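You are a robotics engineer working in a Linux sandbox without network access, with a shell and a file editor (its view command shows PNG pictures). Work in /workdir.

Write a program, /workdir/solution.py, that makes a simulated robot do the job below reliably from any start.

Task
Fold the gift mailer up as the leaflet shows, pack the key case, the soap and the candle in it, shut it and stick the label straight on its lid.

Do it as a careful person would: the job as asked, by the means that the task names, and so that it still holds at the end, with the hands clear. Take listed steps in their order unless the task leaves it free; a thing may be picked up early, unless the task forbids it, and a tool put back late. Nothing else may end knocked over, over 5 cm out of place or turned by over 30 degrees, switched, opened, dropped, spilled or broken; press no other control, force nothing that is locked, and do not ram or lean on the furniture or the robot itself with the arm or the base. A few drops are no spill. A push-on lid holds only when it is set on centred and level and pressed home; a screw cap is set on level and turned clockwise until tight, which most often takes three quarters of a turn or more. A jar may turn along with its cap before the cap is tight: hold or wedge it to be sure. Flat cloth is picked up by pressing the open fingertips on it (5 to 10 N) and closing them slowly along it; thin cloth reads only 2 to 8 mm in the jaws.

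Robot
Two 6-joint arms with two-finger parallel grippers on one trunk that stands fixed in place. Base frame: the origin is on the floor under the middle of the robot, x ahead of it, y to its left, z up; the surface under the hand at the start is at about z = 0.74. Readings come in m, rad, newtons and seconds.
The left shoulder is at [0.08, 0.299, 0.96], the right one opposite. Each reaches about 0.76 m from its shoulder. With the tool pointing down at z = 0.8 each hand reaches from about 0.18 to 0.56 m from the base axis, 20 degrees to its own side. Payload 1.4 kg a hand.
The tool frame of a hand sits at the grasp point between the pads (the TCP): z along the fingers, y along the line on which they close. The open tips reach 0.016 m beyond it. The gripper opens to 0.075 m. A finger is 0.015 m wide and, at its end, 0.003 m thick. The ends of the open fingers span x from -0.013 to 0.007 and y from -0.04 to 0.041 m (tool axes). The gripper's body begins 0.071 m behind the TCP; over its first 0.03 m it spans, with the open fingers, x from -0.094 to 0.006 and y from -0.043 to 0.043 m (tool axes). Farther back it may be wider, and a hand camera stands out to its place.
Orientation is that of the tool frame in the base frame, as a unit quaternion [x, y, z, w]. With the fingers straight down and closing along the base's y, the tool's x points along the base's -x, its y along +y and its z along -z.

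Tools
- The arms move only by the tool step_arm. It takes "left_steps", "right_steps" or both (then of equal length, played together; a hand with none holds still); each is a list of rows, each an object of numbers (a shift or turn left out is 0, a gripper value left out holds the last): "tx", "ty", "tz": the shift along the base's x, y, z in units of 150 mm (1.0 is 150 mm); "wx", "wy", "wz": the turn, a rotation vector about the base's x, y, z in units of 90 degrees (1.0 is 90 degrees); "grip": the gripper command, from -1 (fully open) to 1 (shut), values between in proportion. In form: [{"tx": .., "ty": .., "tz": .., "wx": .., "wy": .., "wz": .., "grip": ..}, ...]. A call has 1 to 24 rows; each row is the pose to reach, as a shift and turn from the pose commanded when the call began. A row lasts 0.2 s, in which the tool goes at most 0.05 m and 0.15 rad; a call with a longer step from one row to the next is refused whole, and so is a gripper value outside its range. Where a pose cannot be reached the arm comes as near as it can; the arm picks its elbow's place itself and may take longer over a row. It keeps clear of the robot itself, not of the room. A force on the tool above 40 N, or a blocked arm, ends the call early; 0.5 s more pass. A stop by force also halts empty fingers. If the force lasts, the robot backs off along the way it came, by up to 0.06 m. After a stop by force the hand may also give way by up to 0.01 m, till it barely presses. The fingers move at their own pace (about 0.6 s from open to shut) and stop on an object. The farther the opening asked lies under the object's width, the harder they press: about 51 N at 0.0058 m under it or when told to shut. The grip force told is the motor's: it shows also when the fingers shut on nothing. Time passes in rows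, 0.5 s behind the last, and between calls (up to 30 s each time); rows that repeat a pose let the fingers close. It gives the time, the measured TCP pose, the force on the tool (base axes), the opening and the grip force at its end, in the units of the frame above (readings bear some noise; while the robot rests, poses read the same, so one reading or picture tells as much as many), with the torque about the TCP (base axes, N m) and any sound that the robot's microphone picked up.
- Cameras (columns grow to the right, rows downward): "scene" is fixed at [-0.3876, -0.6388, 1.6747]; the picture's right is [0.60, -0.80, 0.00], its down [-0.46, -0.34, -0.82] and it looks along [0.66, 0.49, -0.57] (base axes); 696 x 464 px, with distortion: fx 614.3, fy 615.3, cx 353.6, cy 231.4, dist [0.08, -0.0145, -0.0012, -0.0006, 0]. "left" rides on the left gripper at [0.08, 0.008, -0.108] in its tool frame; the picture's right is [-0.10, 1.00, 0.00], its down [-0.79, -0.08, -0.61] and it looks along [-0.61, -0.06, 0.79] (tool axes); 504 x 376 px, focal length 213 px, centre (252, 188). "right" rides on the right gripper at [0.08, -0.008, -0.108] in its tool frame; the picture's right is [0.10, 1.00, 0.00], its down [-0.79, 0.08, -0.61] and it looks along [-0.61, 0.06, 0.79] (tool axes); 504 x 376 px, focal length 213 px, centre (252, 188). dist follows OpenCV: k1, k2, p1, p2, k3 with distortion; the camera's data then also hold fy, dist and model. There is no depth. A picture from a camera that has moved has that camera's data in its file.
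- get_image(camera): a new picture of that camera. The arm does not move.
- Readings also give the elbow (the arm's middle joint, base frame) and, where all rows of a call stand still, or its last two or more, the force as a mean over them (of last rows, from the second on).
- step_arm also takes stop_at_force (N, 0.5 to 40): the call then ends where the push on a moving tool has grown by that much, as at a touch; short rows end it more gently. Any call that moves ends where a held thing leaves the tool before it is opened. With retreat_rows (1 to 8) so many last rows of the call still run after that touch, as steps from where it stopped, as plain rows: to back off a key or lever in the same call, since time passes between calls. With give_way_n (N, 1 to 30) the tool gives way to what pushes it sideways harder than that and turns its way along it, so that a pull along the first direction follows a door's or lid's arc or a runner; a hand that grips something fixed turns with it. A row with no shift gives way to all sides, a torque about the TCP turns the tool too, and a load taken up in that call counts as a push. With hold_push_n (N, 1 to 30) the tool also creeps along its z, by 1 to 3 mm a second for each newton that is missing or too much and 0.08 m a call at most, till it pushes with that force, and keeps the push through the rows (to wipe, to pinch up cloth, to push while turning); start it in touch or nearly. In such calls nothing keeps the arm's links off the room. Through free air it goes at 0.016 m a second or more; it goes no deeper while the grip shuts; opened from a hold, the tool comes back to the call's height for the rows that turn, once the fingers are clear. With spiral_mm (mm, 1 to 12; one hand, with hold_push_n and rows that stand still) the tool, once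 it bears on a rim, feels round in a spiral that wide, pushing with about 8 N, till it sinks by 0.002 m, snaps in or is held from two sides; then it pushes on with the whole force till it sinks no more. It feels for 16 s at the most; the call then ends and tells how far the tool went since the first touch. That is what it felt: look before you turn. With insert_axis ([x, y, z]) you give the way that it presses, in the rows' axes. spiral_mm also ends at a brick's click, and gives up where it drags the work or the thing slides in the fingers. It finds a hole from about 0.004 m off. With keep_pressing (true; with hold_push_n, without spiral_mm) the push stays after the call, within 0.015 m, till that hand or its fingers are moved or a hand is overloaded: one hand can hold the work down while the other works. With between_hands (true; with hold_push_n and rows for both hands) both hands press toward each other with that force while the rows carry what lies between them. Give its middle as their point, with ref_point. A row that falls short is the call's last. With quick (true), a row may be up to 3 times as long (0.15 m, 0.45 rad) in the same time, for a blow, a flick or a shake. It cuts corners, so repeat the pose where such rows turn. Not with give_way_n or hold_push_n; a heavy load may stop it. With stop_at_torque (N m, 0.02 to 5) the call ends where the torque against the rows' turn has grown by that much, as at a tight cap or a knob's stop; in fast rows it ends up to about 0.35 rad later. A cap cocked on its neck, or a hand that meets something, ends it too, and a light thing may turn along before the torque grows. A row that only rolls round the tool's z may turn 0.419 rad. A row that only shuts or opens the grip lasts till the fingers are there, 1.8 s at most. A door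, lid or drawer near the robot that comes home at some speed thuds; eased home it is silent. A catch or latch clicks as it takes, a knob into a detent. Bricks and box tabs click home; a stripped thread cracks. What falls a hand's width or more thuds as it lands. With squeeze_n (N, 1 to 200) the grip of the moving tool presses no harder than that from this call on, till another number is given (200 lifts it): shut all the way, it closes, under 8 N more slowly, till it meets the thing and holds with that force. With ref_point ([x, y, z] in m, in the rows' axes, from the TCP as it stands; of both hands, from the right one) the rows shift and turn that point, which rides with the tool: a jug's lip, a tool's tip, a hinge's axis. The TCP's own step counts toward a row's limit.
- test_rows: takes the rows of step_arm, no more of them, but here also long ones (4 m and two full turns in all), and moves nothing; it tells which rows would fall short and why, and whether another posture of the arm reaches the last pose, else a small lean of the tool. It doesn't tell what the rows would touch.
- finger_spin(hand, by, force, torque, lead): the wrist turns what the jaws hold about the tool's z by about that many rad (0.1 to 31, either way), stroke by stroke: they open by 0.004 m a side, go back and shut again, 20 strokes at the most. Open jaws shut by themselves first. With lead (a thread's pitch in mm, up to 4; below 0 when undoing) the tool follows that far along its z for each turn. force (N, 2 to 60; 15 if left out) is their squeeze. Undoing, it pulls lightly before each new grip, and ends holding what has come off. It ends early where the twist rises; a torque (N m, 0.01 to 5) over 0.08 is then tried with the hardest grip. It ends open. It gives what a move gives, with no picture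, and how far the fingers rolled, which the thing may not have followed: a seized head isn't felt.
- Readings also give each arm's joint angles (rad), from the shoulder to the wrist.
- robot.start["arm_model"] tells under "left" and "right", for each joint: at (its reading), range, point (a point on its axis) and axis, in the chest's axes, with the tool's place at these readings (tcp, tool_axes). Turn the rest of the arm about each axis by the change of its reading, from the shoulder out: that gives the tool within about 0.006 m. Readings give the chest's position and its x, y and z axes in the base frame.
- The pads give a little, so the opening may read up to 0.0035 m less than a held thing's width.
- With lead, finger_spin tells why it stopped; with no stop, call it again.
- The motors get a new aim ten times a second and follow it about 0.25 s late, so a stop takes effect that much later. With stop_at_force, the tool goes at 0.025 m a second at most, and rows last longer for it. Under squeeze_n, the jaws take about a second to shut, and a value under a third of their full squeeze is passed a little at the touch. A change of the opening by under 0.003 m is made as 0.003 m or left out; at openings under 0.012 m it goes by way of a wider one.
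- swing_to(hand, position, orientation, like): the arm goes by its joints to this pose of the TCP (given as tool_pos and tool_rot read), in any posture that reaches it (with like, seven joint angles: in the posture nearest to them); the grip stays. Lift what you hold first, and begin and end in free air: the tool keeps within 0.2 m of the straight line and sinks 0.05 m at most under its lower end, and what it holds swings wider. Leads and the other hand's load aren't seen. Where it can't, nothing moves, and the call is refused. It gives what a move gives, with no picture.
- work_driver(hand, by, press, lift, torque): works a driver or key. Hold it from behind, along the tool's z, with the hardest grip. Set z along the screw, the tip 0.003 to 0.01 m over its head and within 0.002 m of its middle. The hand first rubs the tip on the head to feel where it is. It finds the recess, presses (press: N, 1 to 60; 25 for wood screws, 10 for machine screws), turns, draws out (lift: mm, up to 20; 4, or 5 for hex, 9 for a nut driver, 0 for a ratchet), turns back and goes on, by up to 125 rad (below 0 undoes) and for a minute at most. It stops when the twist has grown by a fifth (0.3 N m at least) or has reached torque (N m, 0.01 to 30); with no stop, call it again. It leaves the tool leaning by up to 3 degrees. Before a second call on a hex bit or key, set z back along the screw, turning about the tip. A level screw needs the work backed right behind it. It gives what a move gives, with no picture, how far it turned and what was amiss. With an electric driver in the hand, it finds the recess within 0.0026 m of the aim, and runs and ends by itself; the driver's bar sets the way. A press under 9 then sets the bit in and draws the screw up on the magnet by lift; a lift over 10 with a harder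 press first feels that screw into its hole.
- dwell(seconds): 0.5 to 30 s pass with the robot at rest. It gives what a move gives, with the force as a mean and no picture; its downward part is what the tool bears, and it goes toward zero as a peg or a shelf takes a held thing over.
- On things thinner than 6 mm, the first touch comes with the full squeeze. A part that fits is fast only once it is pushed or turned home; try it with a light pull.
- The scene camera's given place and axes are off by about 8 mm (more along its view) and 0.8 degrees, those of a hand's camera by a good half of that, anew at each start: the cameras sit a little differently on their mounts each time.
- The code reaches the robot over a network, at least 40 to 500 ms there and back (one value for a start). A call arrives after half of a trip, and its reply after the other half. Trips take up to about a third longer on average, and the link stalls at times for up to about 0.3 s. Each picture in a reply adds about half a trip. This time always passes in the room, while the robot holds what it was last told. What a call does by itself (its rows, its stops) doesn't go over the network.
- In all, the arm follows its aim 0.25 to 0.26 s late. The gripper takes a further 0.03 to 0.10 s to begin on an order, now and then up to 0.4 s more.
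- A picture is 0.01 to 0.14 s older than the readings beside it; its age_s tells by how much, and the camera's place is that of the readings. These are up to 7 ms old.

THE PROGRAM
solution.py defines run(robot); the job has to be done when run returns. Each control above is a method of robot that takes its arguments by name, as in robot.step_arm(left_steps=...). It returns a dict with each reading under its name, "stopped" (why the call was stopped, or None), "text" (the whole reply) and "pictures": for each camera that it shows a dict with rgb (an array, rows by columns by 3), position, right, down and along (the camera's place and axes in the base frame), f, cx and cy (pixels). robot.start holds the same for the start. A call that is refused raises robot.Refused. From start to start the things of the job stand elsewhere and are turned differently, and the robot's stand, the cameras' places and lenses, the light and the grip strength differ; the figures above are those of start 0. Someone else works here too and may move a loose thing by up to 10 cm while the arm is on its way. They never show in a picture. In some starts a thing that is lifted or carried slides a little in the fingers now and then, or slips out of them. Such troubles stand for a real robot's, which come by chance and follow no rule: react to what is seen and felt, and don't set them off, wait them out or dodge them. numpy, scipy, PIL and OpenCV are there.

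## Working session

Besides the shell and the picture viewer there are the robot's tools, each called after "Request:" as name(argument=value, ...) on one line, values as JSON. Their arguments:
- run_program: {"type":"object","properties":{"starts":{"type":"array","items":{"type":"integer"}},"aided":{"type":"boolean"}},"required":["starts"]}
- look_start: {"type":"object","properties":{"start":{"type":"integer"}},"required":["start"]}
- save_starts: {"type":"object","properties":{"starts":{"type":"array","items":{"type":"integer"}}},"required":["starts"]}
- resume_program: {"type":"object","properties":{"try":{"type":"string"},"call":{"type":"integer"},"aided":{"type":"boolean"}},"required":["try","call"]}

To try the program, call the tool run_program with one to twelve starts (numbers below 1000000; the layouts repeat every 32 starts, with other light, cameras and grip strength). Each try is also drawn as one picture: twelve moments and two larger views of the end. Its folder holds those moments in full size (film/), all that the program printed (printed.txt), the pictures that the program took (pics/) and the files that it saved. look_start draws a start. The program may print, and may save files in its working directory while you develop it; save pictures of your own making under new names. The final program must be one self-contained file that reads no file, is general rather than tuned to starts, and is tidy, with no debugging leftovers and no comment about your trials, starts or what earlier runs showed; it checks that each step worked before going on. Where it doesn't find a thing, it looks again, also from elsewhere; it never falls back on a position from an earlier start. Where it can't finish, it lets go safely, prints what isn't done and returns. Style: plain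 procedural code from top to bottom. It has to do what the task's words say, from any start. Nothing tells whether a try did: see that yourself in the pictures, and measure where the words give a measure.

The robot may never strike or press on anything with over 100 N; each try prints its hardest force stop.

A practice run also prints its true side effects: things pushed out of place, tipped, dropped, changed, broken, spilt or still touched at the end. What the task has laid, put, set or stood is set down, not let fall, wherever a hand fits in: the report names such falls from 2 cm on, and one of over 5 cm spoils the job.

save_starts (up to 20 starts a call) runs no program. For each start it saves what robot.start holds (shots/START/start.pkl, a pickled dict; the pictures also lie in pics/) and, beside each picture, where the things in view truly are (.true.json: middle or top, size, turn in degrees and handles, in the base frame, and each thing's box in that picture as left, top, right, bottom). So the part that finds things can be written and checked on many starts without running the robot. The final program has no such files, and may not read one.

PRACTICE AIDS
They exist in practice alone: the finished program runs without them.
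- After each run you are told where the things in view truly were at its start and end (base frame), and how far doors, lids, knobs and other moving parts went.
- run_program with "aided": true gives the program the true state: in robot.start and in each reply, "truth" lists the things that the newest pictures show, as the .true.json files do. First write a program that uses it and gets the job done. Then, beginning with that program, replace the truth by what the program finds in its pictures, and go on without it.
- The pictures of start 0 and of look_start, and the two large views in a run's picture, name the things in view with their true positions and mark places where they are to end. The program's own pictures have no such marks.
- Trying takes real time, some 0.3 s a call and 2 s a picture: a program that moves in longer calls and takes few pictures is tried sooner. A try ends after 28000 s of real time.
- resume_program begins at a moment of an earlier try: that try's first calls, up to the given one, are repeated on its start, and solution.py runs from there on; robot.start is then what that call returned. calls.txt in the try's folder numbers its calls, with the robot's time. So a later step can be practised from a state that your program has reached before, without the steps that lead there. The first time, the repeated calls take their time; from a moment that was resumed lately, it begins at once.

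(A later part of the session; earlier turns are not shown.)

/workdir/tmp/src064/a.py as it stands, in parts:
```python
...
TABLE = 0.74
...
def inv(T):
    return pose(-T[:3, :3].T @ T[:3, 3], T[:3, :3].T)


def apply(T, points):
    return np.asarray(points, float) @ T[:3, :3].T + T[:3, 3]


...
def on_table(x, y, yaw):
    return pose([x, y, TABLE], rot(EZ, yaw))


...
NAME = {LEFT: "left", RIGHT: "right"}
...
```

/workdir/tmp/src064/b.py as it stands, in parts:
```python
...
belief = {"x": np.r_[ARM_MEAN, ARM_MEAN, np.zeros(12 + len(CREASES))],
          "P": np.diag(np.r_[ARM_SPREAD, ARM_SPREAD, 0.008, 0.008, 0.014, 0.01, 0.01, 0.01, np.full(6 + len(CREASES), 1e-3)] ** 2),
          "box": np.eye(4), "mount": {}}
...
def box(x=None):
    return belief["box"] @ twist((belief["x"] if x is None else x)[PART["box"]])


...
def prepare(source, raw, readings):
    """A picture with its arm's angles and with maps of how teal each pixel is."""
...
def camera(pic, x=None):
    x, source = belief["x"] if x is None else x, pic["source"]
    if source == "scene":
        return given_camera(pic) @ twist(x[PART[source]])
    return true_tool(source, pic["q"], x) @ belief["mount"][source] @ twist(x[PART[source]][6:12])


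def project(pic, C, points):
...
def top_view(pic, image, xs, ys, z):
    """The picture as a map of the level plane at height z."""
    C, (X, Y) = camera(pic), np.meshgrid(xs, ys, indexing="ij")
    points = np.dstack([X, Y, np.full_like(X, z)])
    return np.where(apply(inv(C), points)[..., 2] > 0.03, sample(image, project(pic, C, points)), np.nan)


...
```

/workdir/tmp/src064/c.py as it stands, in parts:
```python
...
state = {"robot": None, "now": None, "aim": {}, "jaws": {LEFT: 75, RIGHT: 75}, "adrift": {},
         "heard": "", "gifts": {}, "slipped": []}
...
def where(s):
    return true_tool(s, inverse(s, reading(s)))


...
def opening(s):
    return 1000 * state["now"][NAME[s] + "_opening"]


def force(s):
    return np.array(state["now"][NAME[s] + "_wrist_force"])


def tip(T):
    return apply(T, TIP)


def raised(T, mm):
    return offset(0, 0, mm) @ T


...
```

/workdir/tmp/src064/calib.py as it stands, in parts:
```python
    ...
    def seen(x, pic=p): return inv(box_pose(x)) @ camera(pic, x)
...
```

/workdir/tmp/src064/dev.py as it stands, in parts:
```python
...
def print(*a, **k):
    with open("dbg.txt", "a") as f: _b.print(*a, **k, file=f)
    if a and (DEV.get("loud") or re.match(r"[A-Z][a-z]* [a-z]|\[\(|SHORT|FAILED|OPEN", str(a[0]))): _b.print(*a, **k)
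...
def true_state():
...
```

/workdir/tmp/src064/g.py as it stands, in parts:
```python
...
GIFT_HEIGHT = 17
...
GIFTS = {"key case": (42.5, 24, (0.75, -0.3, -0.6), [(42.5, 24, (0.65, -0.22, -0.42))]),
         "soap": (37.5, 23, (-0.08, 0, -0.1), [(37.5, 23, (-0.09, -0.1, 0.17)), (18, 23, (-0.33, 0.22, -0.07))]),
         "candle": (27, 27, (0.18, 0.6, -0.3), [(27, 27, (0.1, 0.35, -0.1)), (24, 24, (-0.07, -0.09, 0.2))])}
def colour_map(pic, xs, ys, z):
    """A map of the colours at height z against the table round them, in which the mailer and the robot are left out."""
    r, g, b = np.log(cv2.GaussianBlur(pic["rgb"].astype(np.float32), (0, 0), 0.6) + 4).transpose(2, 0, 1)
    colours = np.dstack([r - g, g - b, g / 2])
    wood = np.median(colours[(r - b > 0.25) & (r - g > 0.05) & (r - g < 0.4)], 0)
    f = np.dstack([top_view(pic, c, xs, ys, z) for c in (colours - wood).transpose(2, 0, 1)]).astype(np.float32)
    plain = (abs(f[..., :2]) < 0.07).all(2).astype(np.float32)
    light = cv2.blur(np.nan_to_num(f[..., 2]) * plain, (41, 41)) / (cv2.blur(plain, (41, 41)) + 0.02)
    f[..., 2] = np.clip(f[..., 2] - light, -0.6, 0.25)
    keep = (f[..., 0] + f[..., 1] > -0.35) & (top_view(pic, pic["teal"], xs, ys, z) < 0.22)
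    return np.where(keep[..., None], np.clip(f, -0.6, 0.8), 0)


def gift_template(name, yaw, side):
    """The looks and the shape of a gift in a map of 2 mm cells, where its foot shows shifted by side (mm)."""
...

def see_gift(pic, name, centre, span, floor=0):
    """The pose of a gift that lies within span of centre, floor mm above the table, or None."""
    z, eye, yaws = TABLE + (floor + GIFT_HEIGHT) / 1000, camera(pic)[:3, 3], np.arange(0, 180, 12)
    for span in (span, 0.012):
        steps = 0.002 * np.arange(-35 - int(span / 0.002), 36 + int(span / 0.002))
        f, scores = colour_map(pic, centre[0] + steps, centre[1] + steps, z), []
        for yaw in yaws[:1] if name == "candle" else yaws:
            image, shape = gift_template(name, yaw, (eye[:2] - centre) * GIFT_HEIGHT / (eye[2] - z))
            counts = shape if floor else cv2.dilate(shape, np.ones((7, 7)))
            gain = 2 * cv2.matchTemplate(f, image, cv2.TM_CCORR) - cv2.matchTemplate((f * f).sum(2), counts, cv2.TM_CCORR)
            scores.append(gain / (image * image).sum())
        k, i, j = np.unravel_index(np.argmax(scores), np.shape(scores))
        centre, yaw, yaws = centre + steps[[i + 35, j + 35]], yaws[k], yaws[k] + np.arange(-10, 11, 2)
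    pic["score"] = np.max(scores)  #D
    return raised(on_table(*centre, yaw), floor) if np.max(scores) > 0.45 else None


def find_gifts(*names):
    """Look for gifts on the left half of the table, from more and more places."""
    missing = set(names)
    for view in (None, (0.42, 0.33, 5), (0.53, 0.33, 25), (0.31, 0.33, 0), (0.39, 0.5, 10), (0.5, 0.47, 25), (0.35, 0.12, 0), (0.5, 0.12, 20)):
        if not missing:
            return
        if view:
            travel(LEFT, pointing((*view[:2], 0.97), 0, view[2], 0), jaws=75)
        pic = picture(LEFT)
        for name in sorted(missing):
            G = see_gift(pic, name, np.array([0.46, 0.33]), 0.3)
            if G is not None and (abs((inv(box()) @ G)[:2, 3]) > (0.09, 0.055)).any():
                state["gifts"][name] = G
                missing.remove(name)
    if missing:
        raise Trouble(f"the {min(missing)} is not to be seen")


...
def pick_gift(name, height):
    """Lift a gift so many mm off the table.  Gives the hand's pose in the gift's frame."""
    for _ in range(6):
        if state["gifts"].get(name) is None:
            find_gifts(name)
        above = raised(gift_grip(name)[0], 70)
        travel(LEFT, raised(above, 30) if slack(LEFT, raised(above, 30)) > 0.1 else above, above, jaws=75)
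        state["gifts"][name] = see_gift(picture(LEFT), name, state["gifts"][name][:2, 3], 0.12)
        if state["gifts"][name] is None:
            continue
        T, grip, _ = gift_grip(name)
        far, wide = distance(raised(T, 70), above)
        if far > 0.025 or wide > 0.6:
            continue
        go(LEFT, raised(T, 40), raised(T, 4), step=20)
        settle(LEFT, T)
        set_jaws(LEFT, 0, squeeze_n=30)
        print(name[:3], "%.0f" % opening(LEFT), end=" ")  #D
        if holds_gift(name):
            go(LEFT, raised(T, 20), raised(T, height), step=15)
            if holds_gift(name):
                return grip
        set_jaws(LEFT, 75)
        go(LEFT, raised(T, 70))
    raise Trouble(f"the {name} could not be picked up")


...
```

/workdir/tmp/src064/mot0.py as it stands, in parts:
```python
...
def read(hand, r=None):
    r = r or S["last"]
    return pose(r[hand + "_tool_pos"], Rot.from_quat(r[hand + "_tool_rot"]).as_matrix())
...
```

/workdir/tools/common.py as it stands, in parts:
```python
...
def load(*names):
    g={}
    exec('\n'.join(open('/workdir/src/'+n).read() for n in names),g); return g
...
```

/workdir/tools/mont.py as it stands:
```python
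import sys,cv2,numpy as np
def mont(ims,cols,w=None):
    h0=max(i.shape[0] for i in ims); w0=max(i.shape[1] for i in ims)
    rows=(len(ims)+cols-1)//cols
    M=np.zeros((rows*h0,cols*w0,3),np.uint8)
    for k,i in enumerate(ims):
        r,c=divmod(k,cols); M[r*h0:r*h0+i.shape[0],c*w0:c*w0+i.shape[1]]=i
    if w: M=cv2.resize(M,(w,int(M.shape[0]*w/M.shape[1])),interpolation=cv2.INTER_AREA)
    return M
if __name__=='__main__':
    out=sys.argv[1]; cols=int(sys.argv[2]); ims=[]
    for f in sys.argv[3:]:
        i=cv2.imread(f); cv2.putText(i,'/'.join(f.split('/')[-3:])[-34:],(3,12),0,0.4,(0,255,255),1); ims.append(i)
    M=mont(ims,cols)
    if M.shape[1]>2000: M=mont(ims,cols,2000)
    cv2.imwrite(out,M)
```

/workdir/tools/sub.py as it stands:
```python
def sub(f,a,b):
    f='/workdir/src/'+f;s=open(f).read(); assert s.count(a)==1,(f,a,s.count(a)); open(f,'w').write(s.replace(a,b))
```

```bash
cd /workdir; cat > tmp/s5.py <<'E'
import sys; sys.path.insert(0,'/workdir/tools')
from common import *
import builtins
for d in sorted(glob.glob(f'/workdir/runs/{sys.argv[1]}')):
    g=load('a.py','b.py','c.py','d.py','dev.py');globals().update({k:v for k,v in g.items() if not k.startswith('__')});print=builtins.print
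    L,M,n0=pickle.load(open(d+'/log.pkl','rb'))
    for mk,mk2,s in (('laid','rolled',-1),('rolled','rolled2',1)):
        if mk2 not in M: continue
        n,(st,b,dv)=M[mk2];belief.update(b);DEV.update(dv);w=NAME[s];out=[];B=box()
        for i in range(n-n0-22,n-n0):
            r=L[i][1];DEV['truth']=r.get('truth',DEV.get('truth',[]));T,F=true_state();B=B if T is None else T
            if L[i][0]=='get_image': continue
            state['now']=r
            p=1000*apply(inv(B),tip(where(s)));f=B[:3,:3].T@force(s)
            if opening(s)<3 and 60<p[2]<80: out.append('%.0f,%.0f,%.1f/%.0fN/%.0f'%(abs(p[0]),p[1],p[2],f[2],F[w+' top']))
        print(d.split('/')[-1][9:],w[0],'fr%.0f ba%.0f'%(F['front'],F['back']),' '.join(out[1:]),'=> %.0f'%F[w+' top'])
E
python3 tmp/s5.py '064_start*'; python3 - <<'E'
import pickle
for s in (66,80,72):
    L,M,n0=pickle.load(open(f'/workdir/runs/064_start{s}/log.pkl','rb'))
    print(s,[(round(1000*e[1]['left_opening'],1),e[1]['left_grip_force']) for e in L[M['laid'][0]:M['rolled'][0]] if 0.008<e[1].get('left_opening',0)<0.0145][:12])
E
```

```text
66 l fr86 ba89 82,-3,76.5/-1N/79 83,-3,75.4/2N/79 83,-3,74.1/8N/81 83,-3,73.1/11N/87 84,-3,72.3/16N/92 => 93
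66 r fr89 ba89 86,-4,76.0/1N/80 87,-3,75.8/5N/80 86,-3,74.4/9N/86 87,-3,73.3/14N/94 => 94
70 l fr84 ba85 86,-18,77.2/1N/70 85,-18,75.7/2N/70 86,-18,74.5/15N/70 82,-7,79.3/2N/70 84,-7,76.8/0N/70 83,-7,74.5/2N/70 83,-7,73.0/10N/70 83,-6,72.3/14N/70 => 70
72 l fr86 ba89 82,-19,75.1/4N/81 82,-19,73.4/4N/81 81,-18,71.7/10N/91 81,-18,70.4/16N/94 => 94
72 r fr89 ba89 83,-9,78.2/1N/81 84,-9,76.5/1N/81 84,-9,75.2/5N/81 84,-8,73.7/9N/87 84,-8,73.2/11N/91 84,-8,72.1/17N/94 => 94
74 l fr86 ba89 78,-13,74.9/0N/83 78,-13,72.3/2N/83 77,-12,69.2/3N/83 77,-12,66.7/2N/83 77,-12,64.0/2N/83 76,-11,61.4/2N/83 => 83
74 r fr89 ba89 84,-10,77.4/-1N/80 84,-11,74.6/-0N/80 84,-10,72.9/3N/80 83,-10,71.2/7N/86 82,-9,67.3/1N/93 82,-9,64.1/2N/93 81,-9,61.8/1N/93 => 93
80 l fr86 ba89 85,-14,76.8/1N/79 85,-14,75.9/4N/79 85,-14,74.5/8N/83 84,-14,72.9/13N/94 => 94
80 r fr89 ba89 82,-12,75.5/4N/80 82,-12,74.0/10N/86 81,-12,72.8/12N/94 81,-12,71.9/16N/94 => 94
84 l fr86 ba89 82,-21,76.1/7N/72 83,-21,75.0/12N/73 81,-7,77.9/1N/72 81,-7,76.4/1N/72 81,-7,74.6/4N/74 81,-6,73.0/9N/80 81,-7,72.7/12N/80 79,-3,67.1/2N/89 78,-2,63.3/2N/89 77,-1,60.9/2N/89 => 89
84 r fr89 ba89 84,-14,75.6/5N/80 84,-13,74.6/7N/84 84,-13,72.9/12N/94 => 94
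85 l fr86 ba89 85,-16,75.3/5N/81 84,-17,74.3/8N/81 84,-17,73.0/13N/90 => 90
85 r fr89 ba89 83,-14,76.5/0N/80 83,-14,74.9/3N/80 83,-15,73.7/7N/84 83,-14,72.5/12N/91 => 91
87 l fr86 ba89 83,-22,74.8/4N/78 83,-22,74.6/8N/80 83,-22,74.2/11N/80 83,-22,73.2/16N/84 => 85
87 r fr89 ba89 83,-14,75.8/3N/81 82,-14,75.3/7N/81 82,-14,72.6/6N/85 82,-14,71.8/9N/92 80,-13,65.5/3N/93 79,-13,62.4/3N/93 => 93
88 l fr86 ba89 78,-23,75.5/1N/79 77,-23,75.5/-0N/79 77,-23,74.1/3N/79 77,-23,73.0/8N/83 77,-23,71.4/11N/93 77,-23,70.1/19N/94 => 94
88 r fr89 ba89 87,-20,76.3/0N/81 87,-21,74.8/5N/81 87,-21,73.7/10N/85 88,-20,72.9/13N/91 => 91
66 [(12.9, 0.1), (12.9, 0.1), (8.6, 24.3), (8.6, 24.2), (8.9, 24.3), (8.9, 24.6), (8.9, 25.1), (8.9, 24.4), (8.9, 24.6), (13.9, 0.9), (8.9, 22.8), (8.9, 23.0)]
80 [(13.3, 0.0), (13.3, 0.1), (9.0, 18.1), (9.0, 18.1), (9.0, 18.2), (9.0, 17.8), (9.0, 18.4), (9.1, 18.8), (9.1, 19.0), (9.1, 19.5), (14.2, 0.3), (9.1, 12.6)]
72 [(12.0, 3.1), (11.6, 3.6), (9.2, 9.7), (9.2, 9.5), (9.6, 7.8), (9.6, 8.3), (9.6, 4.4), (9.6, 4.3)]
```

```bash
cd /workdir; sed -n 1585,1589p runs/064_start83/solution.py; python3 - <<'E'
import pickle,numpy as np
L,M,n0=pickle.load(open('/workdir/runs/064_start83/log.pkl','rb'))
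for i,e in enumerate(L):
    if i>=19 and e[0]!='get_image':
        r=e[1];k=[t for t in r.get('truth',[]) if t['name']=='key case']
        print(i+1,e[0],r['time'],r['left_tool_pos'],r['left_wrist_force'],r['left_opening'],k and k[0]['centre'])
L,M,n0=pickle.load(open('/workdir/runs/064_start82/log.pkl','rb'))
for i,e in enumerate(L):
    if i>=38 :
        r=e[1];k=[t for t in r.get('truth',[]) if t['name']=='soap']
        print(i+1,e[0],r.get('left_tool_pos'),r.get('left_tool_rot'),k and k[0]['centre'])
E
```

```text
            continue
        go(LEFT, raised(T, 40), raised(T, 4), step=20)
        settle(LEFT, T)
        set_jaws(LEFT, 0, squeeze_n=30)
        print(name[:3], "%.0f" % opening(LEFT), end=" ")  #D
21 step_arm 43.9 [0.421, 0.3271, 0.9859] [-5.4, 0.8, -0.7] 0.0751 [0.305, 0.404, 0.748]
23 step_arm 47.2 [0.3044, 0.4043, 0.8336] [0.0, -1.1, 2.9] 0.0751 [0.305, 0.404, 0.748]
25 step_arm 49.0 [0.306, 0.4096, 0.7715] [-5.8, -0.4, 28.2] 0.0745 [0.361, 0.379, 0.748]
26 step_arm 49.9 [0.3064, 0.4093, 0.7717] [-5.4, 0.8, 21.0] 0.0745 [0.361, 0.379, 0.748]
27 step_arm 51.7 [0.303, 0.3974, 0.9106] [-0.5, -0.5, -1.7] 0.0751 [0.361, 0.379, 0.748]
28 step_arm 54.1 [0.2185, 0.4501, 0.9925] [-1.3, -2.0, -2.1] 0.0751 [0.361, 0.379, 0.748]
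29 step_arm 54.9 [0.2187, 0.4503, 0.993] [-0.9, -0.7, -1.9] 0.0751 [0.361, 0.379, 0.748]
39 get_image None None [0.395, 0.202, 0.748]
40 step_arm [0.3963, 0.196, 0.8325] [-0.504, 0.849, 0.073, 0.141] [0.395, 0.202, 0.748]
41 get_image None None [0.395, 0.202, 0.748]
42 get_image None None [0.395, 0.202, 0.748]
43 step_arm [0.4203, 0.3345, 0.9863] [-0.016, 0.998, 0.033, 0.051] [0.395, 0.202, 0.748]
44 get_image None None [0.395, 0.202, 0.748]
45 step_arm [0.3963, 0.1959, 0.8327] [-0.503, 0.849, 0.074, 0.142] [0.395, 0.202, 0.748]
46 get_image None None [0.395, 0.202, 0.748]
47 get_image None None [0.395, 0.202, 0.748]
48 step_arm [0.4211, 0.3336, 0.9836] [-0.014, 0.998, 0.032, 0.051] [0.395, 0.202, 0.748]
49 get_image None None [0.395, 0.202, 0.748]
50 step_arm [0.3972, 0.1951, 0.8324] [-0.505, 0.848, 0.077, 0.141] [0.395, 0.202, 0.748]
51 get_image None None [0.395, 0.202, 0.748]
52 get_image None None [0.395, 0.202, 0.748]
53 step_arm [0.4212, 0.3334, 0.9862] [-0.014, 0.998, 0.033, 0.05] [0.395, 0.202, 0.748]
54 get_image None None [0.395, 0.202, 0.748]
55 step_arm [0.3967, 0.1972, 0.8349] [-0.505, 0.848, 0.075, 0.142] [0.395, 0.202, 0.748]
56 get_image None None [0.395, 0.202, 0.748]
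57 get_image None None [0.395, 0.202, 0.748]
58 step_arm [0.4221, 0.3337, 0.9875] [-0.015, 0.998, 0.031, 0.052] [0.395, 0.202, 0.748]
59 get_image None None [0.395, 0.202, 0.748]
60 step_arm [0.3961, 0.1962, 0.8339] [-0.505, 0.848, 0.073, 0.141] [0.395, 0.202, 0.748]
61 get_image None None [0.395, 0.202, 0.748]
62 step_arm [0.3889, 0.1862, 0.9749] [-0.504, 0.849, 0.074, 0.14] [0.395, 0.202, 0.748]
63 step_arm [0.2193, 0.4591, 0.9955] [-0.184, 0.982, 0.036, -0.009] [0.395, 0.202, 0.748]
64 step_arm [0.2185, 0.4595, 0.9952] [-0.184, 0.982, 0.036, -0.009] [0.395, 0.202, 0.748]
```

```bash
cd /workdir; cat tools/pics.py | head -20; python3 tools/pics.py 064_start82 2 1 - c44 c46; cat tools/tg.py | head -30
```

```text
import sys,pickle,cv2,glob
sys.path.insert(0,'/workdir/tools')
from mont import mont
# usage: pics.py RUN cols scale [crop x0,y0,x1,y1|-] idx...   (idx into the run's pictures, or cN = call number; none = all)
L,M,n0=pickle.load(open(sorted(glob.glob(f'/workdir/runs/{sys.argv[1]}*'))[0]+'/log.pkl','rb'));cols=int(sys.argv[2]);sc=float(sys.argv[3]);crop=sys.argv[4]
ims=[];by={}
for i,e in enumerate(L):
    if e[0]=='get_image':
        im=cv2.convertScaleAbs(e[1]['pictures'][e[2]]['rgb'][...,::-1],alpha=1.3).copy();x0=y0=0
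        if crop!='-': x0,y0,x1,y1=map(int,crop.split(','));im=im[y0:y1,x0:x1]
        elif e[2]=='scene' and len([k for k in L if k[2] in('left','right')]): x0,y0=96,44;im=im[44:420,96:600]
        im=cv2.resize(im,None,fx=sc,fy=sc,interpolation=cv2.INTER_CUBIC if sc>1 else cv2.INTER_AREA)
        if e[3] and e[3][0]:
            for p,f,fr in zip(*e[3][0][:3]): cv2.circle(im,(int((p[0]-x0+.5)*8*sc-4),int((p[1]-y0+.5)*8*sc-4)),6,(0,255,0) if f else (0,0,255) if fr else (255,0,255),-1,cv2.LINE_AA,3)
        cv2.putText(im,f'{len(ims)}:{n0+i+1} {e[2][0]}'+(' %.2f'%e[3][1] if e[3] else ''),(3,12),0,0.45,(0,255,255),1);by['c%d'%(n0+i+1)]=im;ims.append(im)
print(len(ims),'pictures')
if sys.argv[5:]: ims=[by[k] if k[0]=='c' else ims[int(k)] for k in sys.argv[5:]]
cv2.imwrite('/workdir/tmp/m.png',mont(ims,cols))
26 pictures
# tg.py RUN from to name: true place of a thing and the left tips (room, mm) at each call
import sys; sys.path.insert(0,'/workdir/tools')
from common import *
g=load('a.py','b.py','c.py','d.py','dev.py');np.set_printoptions(precision=0);globals().update({k:v for k,v in g.items() if not k.startswith('__')})
L,M,n0=pickle.load(open(sorted(glob.glob(f'/workdir/runs/{sys.argv[1]}*'))[0]+'/log.pkl','rb'));a=int(sys.argv[2])
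st,b,d=min([(i+1+n0,e[3][2]) for i,e in enumerate(L) if e[3]],key=lambda k:abs(k[0]-a))[1];belief.update(b)
for i in range(a,min(len(L)+n0,int(sys.argv[3]))+1):
    r=L[i-1-n0][1];state['now']=r;k=next((k for k in r.get('truth',[]) if k['name']==sys.argv[4]),None)
    print(i,L[i-1-n0][0][:4],k and (1000*np.array(k['centre'])),k and k.get('yaw'),*([1000*tip(where(LEFT)),round(opening(LEFT)),np.round(force(LEFT))] if 'left_tool_pos' in r else []))
```

View /workdir/tmp/m.png

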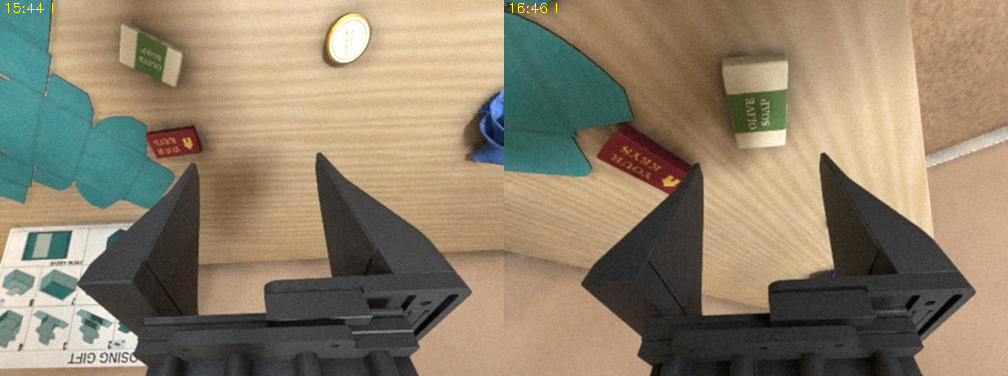

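```bash
cd /workdir; ls tools tmp/*.py; cat src/b.py | sed -n 1,130p
```

```text
tmp/cl.py
tmp/feas.py
tmp/feas2.py
tmp/g1.py
tmp/g2.py
tmp/g3.py
tmp/g4.py
tmp/g5.py
tmp/g6.py
tmp/l1.py
tmp/l2.py
tmp/l3.py
tmp/l4.py
tmp/l5.py
tmp/lab.py
tmp/r1.py
tmp/r2.py
tmp/r3.py
tmp/reg.py
tmp/s0.py
tmp/s1.py
tmp/s2.py
tmp/s3.py
tmp/s4.py
tmp/s5.py
tmp/t.py
tmp/t1.py
tmp/t2.py
tmp/w1.py

tools:
b.sh
body.py
calib1.py
calib2.py
calib3.py
ck.py
common.py
dry.py
layouts.py
m.sh
mont.py
opt.py
ov.py
pics.py
rec.py
refit.py
rolls.py
stiff.py
stubs.py
sub.py
tb.py
tg.py
tr.py
tv.py

# ---------------------------------------------------------------- what the robot believes

# One Kalman filter holds each arm's errors (joint offsets, camera mount, sag, foot), the scene camera's
# error, the mailer's pose (as a small change of belief["box"]) and the angles of its creases.
PART = {LEFT: np.arange(24), RIGHT: np.arange(24, 48), "scene": np.arange(48, 54), "box": np.arange(54, 60),
        "bends": np.arange(60, 60 + len(CREASES))}
ARM_MEAN = np.r_[np.zeros(12), 0, 0.0006, 0.0001, 0.002, 0.001, 0, 0.0016, 0, -0.0013, 0, -0.008, 0]
ARM_SPREAD = np.r_[0.02, 0.02, 0.02, 0.035, 0.03, 0.04, 0.003, 0.003, 0.005, 0.006, 0.006, 0.006,
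                   1e-5, 0.0004, 0.0008, 0.002, 0.002, 1e-5, 0.005, 0.003, 0.002, 0.009, 0.005, 0.001]
JOINT_PLAY = np.array([0.002, 0.001, 0.001, 0.002, 0.003, 0.004])
belief = {"x": np.r_[ARM_MEAN, ARM_MEAN, np.zeros(12 + len(CREASES))],
          "P": np.diag(np.r_[ARM_SPREAD, ARM_SPREAD, 0.008, 0.008, 0.014, 0.01, 0.01, 0.01, np.full(6 + len(CREASES), 1e-3)] ** 2),
          "box": np.eye(4), "mount": {}}


def forget(index, mean, spread):
    belief["x"][index] = mean
    belief["P"][index, :] = belief["P"][:, index] = 0
    belief["P"][index, index] = np.square(spread)


def expect_box(B, mm, deg, lying=True):
    """Believe that the mailer is at B, give or take so much; when lying, flat on the table."""
    rise, tilt = (0.3, 0.2) if lying else (mm, deg)
    belief["box"] = on_table(B[0, 3], B[1, 3], yaw_of(B)) if lying else B
    forget(PART["box"], 0, np.r_[np.array([mm, mm, rise]) / 1000, np.radians([tilt, tilt, deg])])


def expect_bend(name, deg, spread):
    forget(PART["bends"][CREASES.index(name)], np.radians(deg), np.radians(spread))


def box(x=None):
    return belief["box"] @ twist((belief["x"] if x is None else x)[PART["box"]])


def bends(x=None):
    return dict(zip(CREASES, np.degrees((belief["x"] if x is None else x)[PART["bends"]])))


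def doubt(name):
    i = PART["bends"][CREASES.index(name)]
    return np.degrees(np.sqrt(belief["P"][i, i]))


def panel(name):
    return box() @ panel_poses(bends())[name]


def foot_error(s, errors):
    return pose(foot(s)) @ twist(errors[18:24]) @ pose(-foot(s))


def true_tool(s, q, x=None):
    errors = (belief["x"] if x is None else x)[PART[s]]
    return foot_error(s, errors) @ forward(s, q + errors[:6] + errors[12:18] * weight_torques(s, q))[0]


def motor_angles(s, T):
    errors = belief["x"][PART[s]]
    q = inverse(s, inv(foot_error(s, errors)) @ T)
    return None if q is None else q - errors[:6] - errors[12:18] * weight_torques(s, q)


def kalman(J, miss, R):
    gain = belief["P"] @ J.T @ np.linalg.inv(J @ belief["P"] @ J.T + R)
    belief["x"] = belief["x"] + gain @ miss
    P = belief["P"] - gain @ J @ belief["P"]
    belief["P"] = (P + P.T) / 2


# ---------------------------------------------------------------- pictures

def prepare(source, raw, readings):
    """A picture with its arm's angles and with maps of how teal each pixel is."""
    pic = dict(raw, source=source)
    if source != "scene":
        pic["q"] = np.delete(readings[NAME[source] + "_joint angles"], 2)
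    r, g, b = cv2.split(cv2.GaussianBlur(pic["rgb"].astype(np.float32), (0, 0), 0.6))
    cool = 0.6 * g + 0.4 * b
    pic["cool"] = cool - r
    pic["teal"] = (cool - r) / (cool + r + 10)
    pic["teal"][(pic["teal"] > 0) & ((b > 1.35 * g + 4) | (b < 0.55 * g - 4))] = 0
    dark = cv2.dilate(r, np.ones((3, 3))) < 0.42 * np.median(r[pic["teal"] < -0.1])
    pic["teal"][dark] = np.maximum(pic["teal"][dark], -0.05)
    return pic


def given_camera(pic):
    return pose(pic["position"], frame(pic["along"], np.array(pic["right"])))


def camera(pic, x=None):
    x, source = belief["x"] if x is None else x, pic["source"]
    if source == "scene":
        return given_camera(pic) @ twist(x[PART[source]])
    return true_tool(source, pic["q"], x) @ belief["mount"][source] @ twist(x[PART[source]][6:12])


def project(pic, C, points):
    v = apply(inv(C), points)
    x, y = v[..., 0] / np.maximum(v[..., 2], 1e-3), v[..., 1] / np.maximum(v[..., 2], 1e-3)
    if "dist" in pic:
        k1, k2, p1, p2, k3 = pic["dist"]
        r2 = np.minimum(x * x + y * y, 1.5)
        g = 1 + r2 * (k1 + r2 * (k2 + r2 * k3))
        x, y = x * g + 2 * p1 * x * y + p2 * (r2 + 2 * x * x), y * g + p1 * (r2 + 2 * y * y) + 2 * p2 * x * y
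    return np.stack([x * pic["f"] + pic["cx"], y * pic.get("fy", pic["f"]) + pic["cy"]], -1)


def sample(image, uv, fill=np.nan):
    return ndimage.map_coordinates(image, [uv[..., 1], uv[..., 0]], order=1, cval=fill)


def across(pic, C, points, tangents):
    """Where points of a line show in the picture, and the line's normal there."""
    uv = project(pic, C, points)
    t = project(pic, C, points + tangents * 1e-3) - uv
    t /= np.linalg.norm(t, axis=1)[:, None] + 1e-12
    return uv, np.c_[-t[:, 1], t[:, 0]]


def top_view(pic, image, xs, ys, z):
    """The picture as a map of the level plane at height z."""
    C, (X, Y) = camera(pic), np.meshgrid(xs, ys, indexing="ij")
    points = np.dstack([X, Y, np.full_like(X, z)])
    return np.where(apply(inv(C), points)[..., 2] > 0.03, sample(image, project(pic, C, points)), np.nan)
```

```bash
cd /workdir; cat > tools/gset.py <<'E'
# collects left-camera pictures with gifts on the table: tmp/gset.pkl
import sys; sys.path.insert(0,'/workdir/tools')
from common import *
out=[]
for d in sorted(glob.glob('/workdir/runs/06[2-9]_start*')):
    if not os.path.exists(d+'/log.pkl'): continue
    L,M,n0=pickle.load(open(d+'/log.pkl','rb'))
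    snaps=[(i,e[3][2]) for i,e in enumerate(L) if e[3]];now=None
    for i,e in enumerate(L):
        if e[0]!='get_image': now=e[1];continue
        if e[2]!='left' or e[3] or i<20 or not e[1].get('truth'): continue
        if now['left_tool_pos'][1]<0.17: continue
        st,b,dv=max([k for k in snaps if k[0]<i],key=lambda k:k[0])[1]
        tr={k['name']:(dv['D'][:3,:3]@k['centre']+dv['D'][:3,3],k['yaw']) for k in e[1]['truth'] if k['name'] in('soap','candle','key case')}
        out.append((d.split('/')[-1],n0+i+1,e[1]['pictures']['left'],{k:v for k,v in now.items() if k.startswith('left')},b,tr))
pickle.dump(out,open('/workdir/tmp/gset.pkl','wb'));print(len(out))
E
python3 tools/gset.py; cat > tools/gtest.py <<'E'
import os; os.environ.update(OMP_NUM_THREADS="1")
import sys; sys.path.insert(0,'/workdir/tools')
from common import *
g=load('a.py','b.py','c.py','d.py','g.py');globals().update({k:v for k,v in g.items() if not k.startswith('__')});cv2.setNumThreads(1)
S=pickle.load(open('/workdir/tmp/gset.pkl','rb'))
def one(k):
    run,n,raw,now,b,tr=S[k];belief.update(b);pic=prepare(-1,raw,now);out=[];close=now['left_tool_pos'][2]<0.88
    for name in GIFTS:
        c=tr[name][0] if name in tr else None
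        if close:
            if c is None or np.linalg.norm(c[:2]-now['left_tool_pos'][:2])>0.03: continue
            G=see_gift(pic,name,c[:2]+(0.01,-0.01),0.12)
        else: G=see_gift(pic,name,np.array([0.46,0.33]),0.3)
        uv=None if c is None else project(pic,camera(pic),c[None])[0].round()
        err=None if G is None or c is None else 1000*np.linalg.norm(G[:2,3]-c[:2])
        out.append((run,n,name,close,float(pic['score']),G is not None,err,uv,c is not None and c[1]>0.12))
    return out
if __name__=='__main__':
    import multiprocessing as mp
    R=sum(mp.Pool(2).map(one,range(len(S))),[]);pickle.dump(R,open('/workdir/tmp/gres.pkl','wb'))
    for name in GIFTS:
        for close in (0,1):
            r=[k for k in R if k[2]==name and k[3]==close];ok=[k for k in r if k[6] is not None and k[6]<12]
            print(name,'close' if close else 'far',len(ok),'scores',np.percentile([k[4] for k in ok],[0,5,25,50]),'err',np.percentile([k[6] for k in ok],[50,90,100]))
            print('   false',[(k[0][4:],k[1],round(k[4],2)) for k in r if k[5] and k not in ok][:8])
            print('   missed',[(k[0][4:],k[1],round(k[4],2),k[7].tolist()) for k in r if not k[5] and k[8]][:8])
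            print('   absent top',np.sort([k[4] for k in r if not k[5] and not k[8]])[-5:])
E
time python3 tools/gtest.py
```

```text
419
key case far 73 scores [0.51 0.64 0.71 0.77] err [ 4.79  9.18 11.4 ]
   false [('start1', 21, 0.78), ('start34', 23, 0.71), ('start34', 78, 0.64), ('start34', 93, 0.62), ('start34', 109, 0.7), ('start34', 124, 0.69), ('start50', 91, 0.81), ('start66', 82, 0.51)]
   missed [('start0', 278, 0.18, [380.0, -33.0]), ('start0', 280, 0.22, [688.0, -922.0]), ('start1', 23, 0.2, [388.0, -92.0]), ('start1', 66, 0.13, [457.0, -109.0]), ('start1', 82, 0.12, [460.0, -108.0]), ('start1', 96, 0.12, [457.0, -108.0]), ('start1', 110, 0.13, [460.0, -109.0]), ('start1', 124, 0.12, [457.0, -105.0])]
   absent top [0.22 0.23 0.23 0.24 0.24]
key case close 43 scores [0.67 0.7  0.72 0.73] err [ 7.21 10.16 11.66]
   false [('start14', 24, 0.73), ('start14', 293, 0.67), ('start2', 51, 0.72), ('start34', 62, 0.7), ('start41', 39, 0.67), ('start41', 292, 0.7), ('start42', 22, 0.74), ('start48', 24, 0.74)]
   missed []
   absent top []
soap far 81 scores [0.45 0.53 0.73 0.78] err [ 5.1   9.06 10.3 ]
   false [('start85', 53, 0.81)]
   missed [('start0', 51, 0.12, [523.0, -32.0]), ('start1', 23, 0.13, [253.0, -49.0]), ('start1', 51, 0.16, [498.0, 4.0]), ('start1', 66, 0.17, [492.0, 15.0]), ('start1', 82, 0.16, [493.0, 16.0]), ('start1', 96, 0.17, [491.0, 16.0]), ('start1', 110, 0.2, [494.0, 17.0]), ('start1', 124, 0.22, [490.0, 18.0])]
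   absent top [0.16 0.16 0.16 0.17 0.17]
soap close 52 scores [0.45 0.47 0.6  0.68] err [ 4.47  8.9  10.2 ]
   false [('start66', 323, 0.57)]
   missed [('start45', 24, 0.43, [240.0, 95.0]), ('start45', 25, 0.42, [240.0, 95.0]), ('start50', 35, 0.24, [221.0, 114.0]), ('start50', 36, 0.27, [221.0, 114.0]), ('start50', 40, 0.42, [242.0, 112.0]), ('start82', 36, 0.4, [253.0, 107.0]), ('start82', 37, 0.42, [253.0, 107.0]), ('start82', 41, 0.39, [254.0, 108.0])]
   absent top []
candle far 62 scores [0.5  0.56 0.62 0.7 ] err [ 5.    9.99 11.7 ]
   false [('start1', 23, 0.6), ('start34', 78, 0.65), ('start34', 93, 0.65), ('start34', 124, 0.66)]
   missed [('start0', 280, 0.09, [417.0, -61.0]), ('start1', 21, 0.01, [178.0, 168.0]), ('start12', 137, 0.1, [436.0, 74.0]), ('start14', 71, 0.1, [489.0, 59.0]), ('start14', 85, 0.06, [483.0, 65.0]), ('start16', 68, 0.09, [512.0, -34.0]), ('start16', 83, 0.07, [525.0, -48.0]), ('start25', 53, 0.06, [512.0, 15.0])]
   absent top [0.21 0.21 0.21 0.22 0.29]
candle close 46 scores [0.46 0.52 0.6  0.61] err [ 4.47  8.25 11.66]
   false [('start1', 25, 0.64), ('start2', 22, 0.68), ('start34', 25, 0.64), ('start34', 35, 0.64), ('start66', 23, 0.65), ('start66', 345, 0.64), ('start74', 35, 0.67)]
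   missed []
   absent top []
real	2m53.363s
user	5m4.534s
sys	0m21.417s
```

```bash
cd /workdir; cat > tmp/g7.py <<'E'
import sys; sys.path.insert(0,'/workdir/tools')
from common import *
g=load('a.py','b.py','c.py','d.py','g.py');globals().update({k:v for k,v in g.items() if not k.startswith('__')})
S=pickle.load(open('/workdir/tmp/gset.pkl','rb'));R=pickle.load(open('tmp/gres.pkl','rb'))
r=sorted([k for k in R if k[2]=='soap' and k[3]],key=lambda k:k[4]);seen=set();ims=[]
for k in r:
    if k[0] in seen: continue
    seen.add(k[0]);run,n,raw,now,b,tr=next(s for s in S if s[:2]==k[:2]);belief.update(b);pic=prepare(-1,raw,now)
    c=tr['soap'][0];st=0.002*np.arange(-41,42);f=colour_map(pic,c[0]+st,c[1]+st,TABLE+0.017)
    u,v=k[7].astype(int);crop=cv2.resize(np.pad(raw['rgb'][...,::-1],((80,80),(80,80),(0,0)))[v+10:v+150,u+10:u+150],(166,166))
    cv2.putText(crop,'%s %.2f'%(run[9:],k[4]),(2,12),0,0.4,(0,0,255))
    ims.append(np.vstack([crop,cv2.resize(np.clip(128+f*300,0,255).astype('u1')[...,::-1],(166,166))]))
    G=on_table(*c[:2],tr['soap'][1]);ij=lambda p:tuple(((apply(G,p)[:2]-c[:2])/0.002+41).round().astype(int))
    print(run,n,'%.2f'%k[4],*[cv2.blur(f,(5,5))[ij(p)] for p in((0.026,0,0),(-0.026,0,0),(0,0.012,0))])
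    if len(ims)==7: break
cv2.imwrite('tmp/m.png',np.hstack(ims))
E
python3 tmp/g7.py
```

```text
063_start50 35 0.24 [-0.05  0.01  0.05] [-0.05 -0.    0.01] [-0.31  0.39 -0.27]
064_start82 57 0.38 [-0.06 -0.03  0.11] [-0.1  -0.08  0.13] [-0.29  0.4  -0.29]
063_start45 25 0.42 [-0.12 -0.1   0.21] [ 0.    0.04 -0.08] [-0.3   0.43 -0.29]
064_start84 54 0.46 [-0.09 -0.06  0.19] [-0.12  0.02 -0.  ] [-0.31  0.4  -0.26]
064_start88 299 0.46 [-0.08 -0.04  0.04] [-0.01  0.04 -0.02] [-0.27  0.23 -0.22]
064_start80 39 0.47 [-0.11 -0.09  0.22] [0.01 0.04 0.  ] [-0.32  0.25 -0.11]
063_start48 37 0.47 [-0.14 -0.06  0.19] [ 0.01  0.05 -0.  ] [-0.3   0.21 -0.08]
```

View /workdir/tmp/m.png

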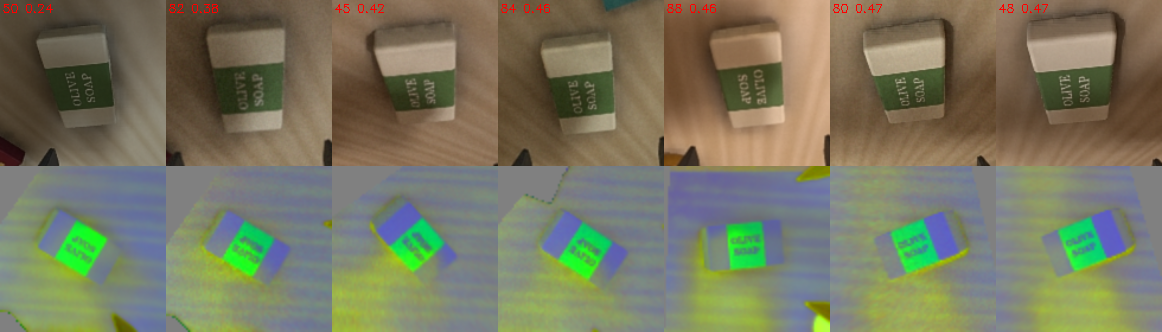

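```bash
cd /workdir; python3 - <<'E'
import sys; sys.path.insert(0,'tools')
from sub import sub
sub('g.py','''    plain = (abs(f[..., :2]) < 0.07).all(2).astype(np.float32)
    light = cv2.blur(np.nan_to_num(f[..., 2]) * plain, (41, 41)) / (cv2.blur(plain, (41, 41)) + 0.02)
    f[..., 2] = np.clip(f[..., 2] - light, -0.6, 0.25)
    keep = (f[..., 0] + f[..., 1] > -0.35) & (top_view(pic, pic["teal"], xs, ys, z) < 0.22)
    return np.where(keep[..., None], np.clip(f, -0.6, 0.8), 0)
''','''    plain = ((abs(f[..., 0]) < 0.07) & (abs(f[..., 1] - 0.08) < 0.15)).astype(np.float32)
    keep = (f[..., 0] + f[..., 1] > -0.35) & (top_view(pic, pic["teal"], xs, ys, z) < 0.22)
    f -= cv2.blur(np.nan_to_num(f) * plain[..., None], (35, 35)) / (cv2.blur(plain, (35, 35))[..., None] + 0.02)
    return np.where(keep[..., None], np.clip(f, -0.6, (0.8, 0.8, 0.25)), 0).astype(np.float32)
''')
sub('g.py','np.max(scores) > 0.45','np.max(scores) > 0.36')
E
sed -i 's/k\[6\]<12\]/k[6]<18]/; s/if not k\[5\] and k\[8\]\]/if not k[5] and k[8] and 20<k[7][0]<430 and 20<k[7][1]<160]/' tools/gtest.py; python3 tools/gtest.py
```

```text
key case far 82 scores [0.52 0.62 0.7  0.77] err [ 5.83 11.95 14.32]
   false [('start34', 21, 0.45)]
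   missed []
   absent top [0.21 0.21 0.21 0.23 0.23]
key case close 51 scores [0.67 0.7  0.72 0.73] err [ 7.21 12.17 14.  ]
   false [('start2', 51, 0.72), ('start34', 62, 0.7), ('start41', 39, 0.68), ('start66', 51, 0.69), ('start66', 301, 0.73), ('start74', 22, 0.71)]
   missed []
   absent top []
soap far 84 scores [0.42 0.47 0.72 0.78] err [ 5.05  8.6  14.14]
   false []
   missed []
   absent top [0.06 0.06 0.06 0.06 0.06]
soap close 69 scores [0.51 0.58 0.65 0.71] err [ 4.47  8.39 16.  ]
   false []
   missed []
   absent top []
candle far 77 scores [0.51 0.62 0.68 0.73] err [ 5.   11.02 13.93]
   false []
   missed [('start7', 24, 0.05, [208.0, 109.0]), ('start85', 53, 0.04, [390.0, 30.0])]
   absent top [0.13 0.14 0.14 0.15 0.29]
candle close 52 scores [0.51 0.57 0.62 0.64] err [ 4.47 12.12 16.49]
   false [('start66', 345, 0.64)]
   missed []
   absent top []
```

```bash
cd /workdir; python3 - <<'E'
import sys; sys.path.insert(0,'/workdir/tools')
from common import *
S=pickle.load(open('/workdir/tmp/gset.pkl','rb'));R=pickle.load(open('tmp/gres.pkl','rb'));ims=[]
for run,n,name in (('start34',21,'key case'),('start7',24,'candle'),('start85',53,'candle'),('start66',301,'key case')):
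    s=next(s for s in S if s[0].endswith(run) and s[1]==n);print([k for k in R if k[0].endswith(run) and k[1]==n and k[2]==name],s[5][name],s[3]['left_tool_pos'])
    ims.append(cv2.resize(s[2]['rgb'][...,::-1],None,fx=0.6,fy=0.6,interpolation=cv2.INTER_AREA))
cv2.imwrite('tmp/m.png',np.hstack(ims))
E
```

```text
[('063_start34', 21, 'key case', False, 0.44599178433418274, True, np.float64(25.961509971494333), array([117., 226.]), np.True_)] (array([0.65, 0.22, 0.75]), 25.0) [0.22, 0.4513, 0.9968]
[('062_start7', 24, 'candle', False, 0.04763685166835785, False, None, array([208., 109.]), np.True_)] (array([0.67, 0.26, 0.75]), 16.0) [0.5274, 0.3398, 0.984]
[('064_start85', 53, 'candle', False, 0.03572743386030197, False, None, array([390.,  30.]), np.True_)] (array([0.39, 0.45, 0.75]), 45.0) [0.4366, 0.2623, 0.9468]
[('064_start66', 301, 'key case', True, 0.7326635122299194, True, np.float64(22.36067977499792), array([256.,  90.]), np.True_)] (array([0.43, 0.56, 0.75]), 35.0) [0.4353, 0.5581, 0.8281]
```

View /workdir/tmp/m.png

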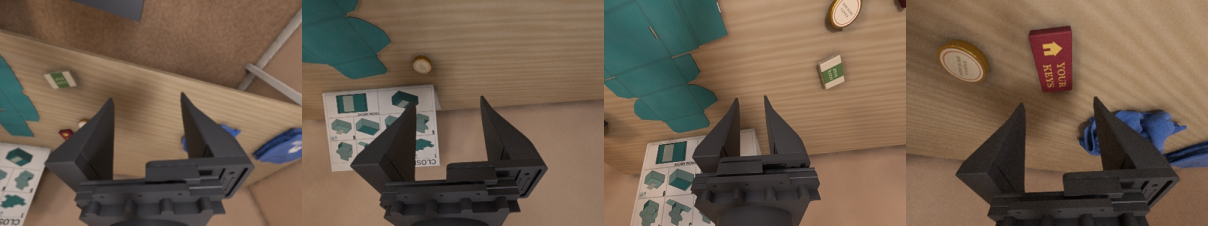

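```bash
cd /workdir; cat > tmp/g7.py <<'E'
import sys; sys.path.insert(0,'/workdir/tools')
from common import *
g=load('a.py','b.py','c.py','d.py','g.py');globals().update({k:v for k,v in g.items() if not k.startswith('__')})
S=pickle.load(open('/workdir/tmp/gset.pkl','rb'));ims=[]
for run,n,name in (('start7',24,'candle'),('start85',53,'candle')):
    run,n,raw,now,b,tr=next(s for s in S if s[0].endswith(run) and s[1]==n);belief.update(b);pic=prepare(-1,raw,now)
    c=tr[name][0];st=0.002*np.arange(-41,42);f=colour_map(pic,c[0]+st,c[1]+st,TABLE+0.017)
    u,v=project(pic,camera(pic),c[None])[0].astype(int);crop=cv2.resize(np.pad(raw['rgb'][...,::-1],((80,80),(80,80),(0,0)))[v+30:v+130,u+30:u+130],(200,200))
    ims+=[crop,cv2.resize(np.clip(128+f*300,0,255).astype('u1')[...,::-1],(200,200))]
    for sp in (0.02,0.1,0.3): G=see_gift(pic,name,c[:2],sp);print(sp,pic['score'],G is not None and G[:2,3])
    G=see_gift(pic,name,np.array([0.46,0.33]),0.3);print(pic['score'])
cv2.imwrite('tmp/m.png',np.hstack(ims))
E
python3 tmp/g7.py
```

```text
0.02 0.6886151 [0.67 0.24]
0.1 0.6886151 [0.67 0.24]
0.3 0.6886151 [0.67 0.24]
0.04763685
0.02 0.54855716 [0.38 0.46]
0.1 0.54855716 [0.38 0.46]
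0.3 0.54855716 [0.38 0.46]
0.035727434
```

View /workdir/tmp/m.png

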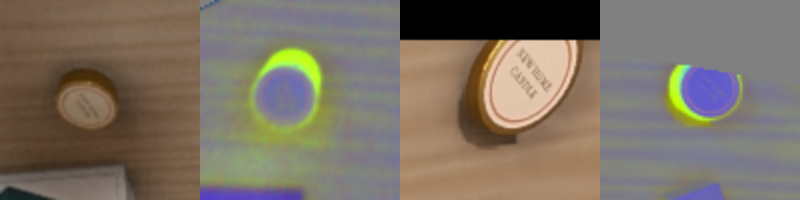

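```bash
cd /workdir; python3 - <<'E'
s=open('src/g.py').read()
a=s.index('def see_gift(');b=s.index('def find_gifts(')
s=s[:a]+'''def match_gift(pic, name, centre, span, floor, yaws):
    """The score, place and yaw of the best match for a gift within span of centre."""
    z, eye, scores = TABLE + (floor + GIFT_HEIGHT) / 1000, camera(pic)[:3, 3], []
    steps = 0.002 * np.arange(-35 - int(span / 0.002), 36 + int(span / 0.002))
    f = colour_map(pic, centre[0] + steps, centre[1] + steps, z)
    for yaw in yaws[:1] if name == "candle" else yaws:
        image, shape = gift_template(name, yaw, (eye[:2] - centre) * GIFT_HEIGHT / (eye[2] - z))
        counts = shape if floor else cv2.dilate(shape, np.ones((7, 7)))
        gain = 2 * cv2.matchTemplate(f, image, cv2.TM_CCORR) - cv2.matchTemplate((f * f).sum(2), counts, cv2.TM_CCORR)
        scores.append(gain / (image * image).sum())
    k, i, j = np.unravel_index(np.argmax(scores), np.shape(scores))
    return np.max(scores), *(centre + steps[[i + 35, j + 35]]), yaws[k]


def see_gift(pic, name, centre, span, floor=0):
    """The pose of a gift that lies within span of centre, floor mm above the table, or None."""
    n = int(np.ceil(span / 0.1))
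    tiles = centre + span * (np.mgrid[1 - n:n:2, 1 - n:n:2].reshape(2, -1).T / n)
    _, x, y, yaw = max(match_gift(pic, name, tile, span / n, floor, np.arange(0, 180, 12)) for tile in tiles)
    score, x, y, yaw = match_gift(pic, name, np.array([x, y]), 0.012, floor, yaw + np.arange(-10, 11, 2))
    pic["score"] = score  #D
    return raised(on_table(x, y, yaw), floor) if score > 0.36 else None


'''+s[b:]
s=s.replace('state["gifts"][name][:2, 3], 0.12)','state["gifts"][name][:2, 3], 0.1)')
open('src/g.py','w').write(s)
E
sed -i 's/(0.01,-0.01),0.12)/(0.01,-0.01),0.1)/; s/k\[6\]<18\]/k[6]<30]/' tools/gtest.py; time python3 tools/gtest.py
```

```text
key case far 84 scores [0.36 0.57 0.69 0.77] err [ 6.08 12.31 25.96]
   false []
   missed []
   absent top [0.21 0.21 0.21 0.23 0.23]
key case close 57 scores [0.67 0.69 0.71 0.73] err [ 8.   15.78 24.33]
   false []
   missed []
   absent top []
soap far 84 scores [0.42 0.47 0.72 0.78] err [ 5.05  8.6  14.14]
   false []
   missed []
   absent top [0.06 0.06 0.06 0.06 0.06]
soap close 69 scores [0.51 0.58 0.65 0.71] err [ 4.47  8.39 16.  ]
   false []
   missed []
   absent top []
candle far 109 scores [0.4  0.6  0.69 0.73] err [ 5.1  11.01 14.04]
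   false []
   missed []
   absent top [0.17 0.17 0.17 0.17 0.26]
candle close 53 scores [0.51 0.57 0.62 0.64] err [ 4.47 13.63 18.  ]
   false []
   missed []
   absent top []
real	6m42.149s
user	11m48.237s
sys	0m33.315s
```

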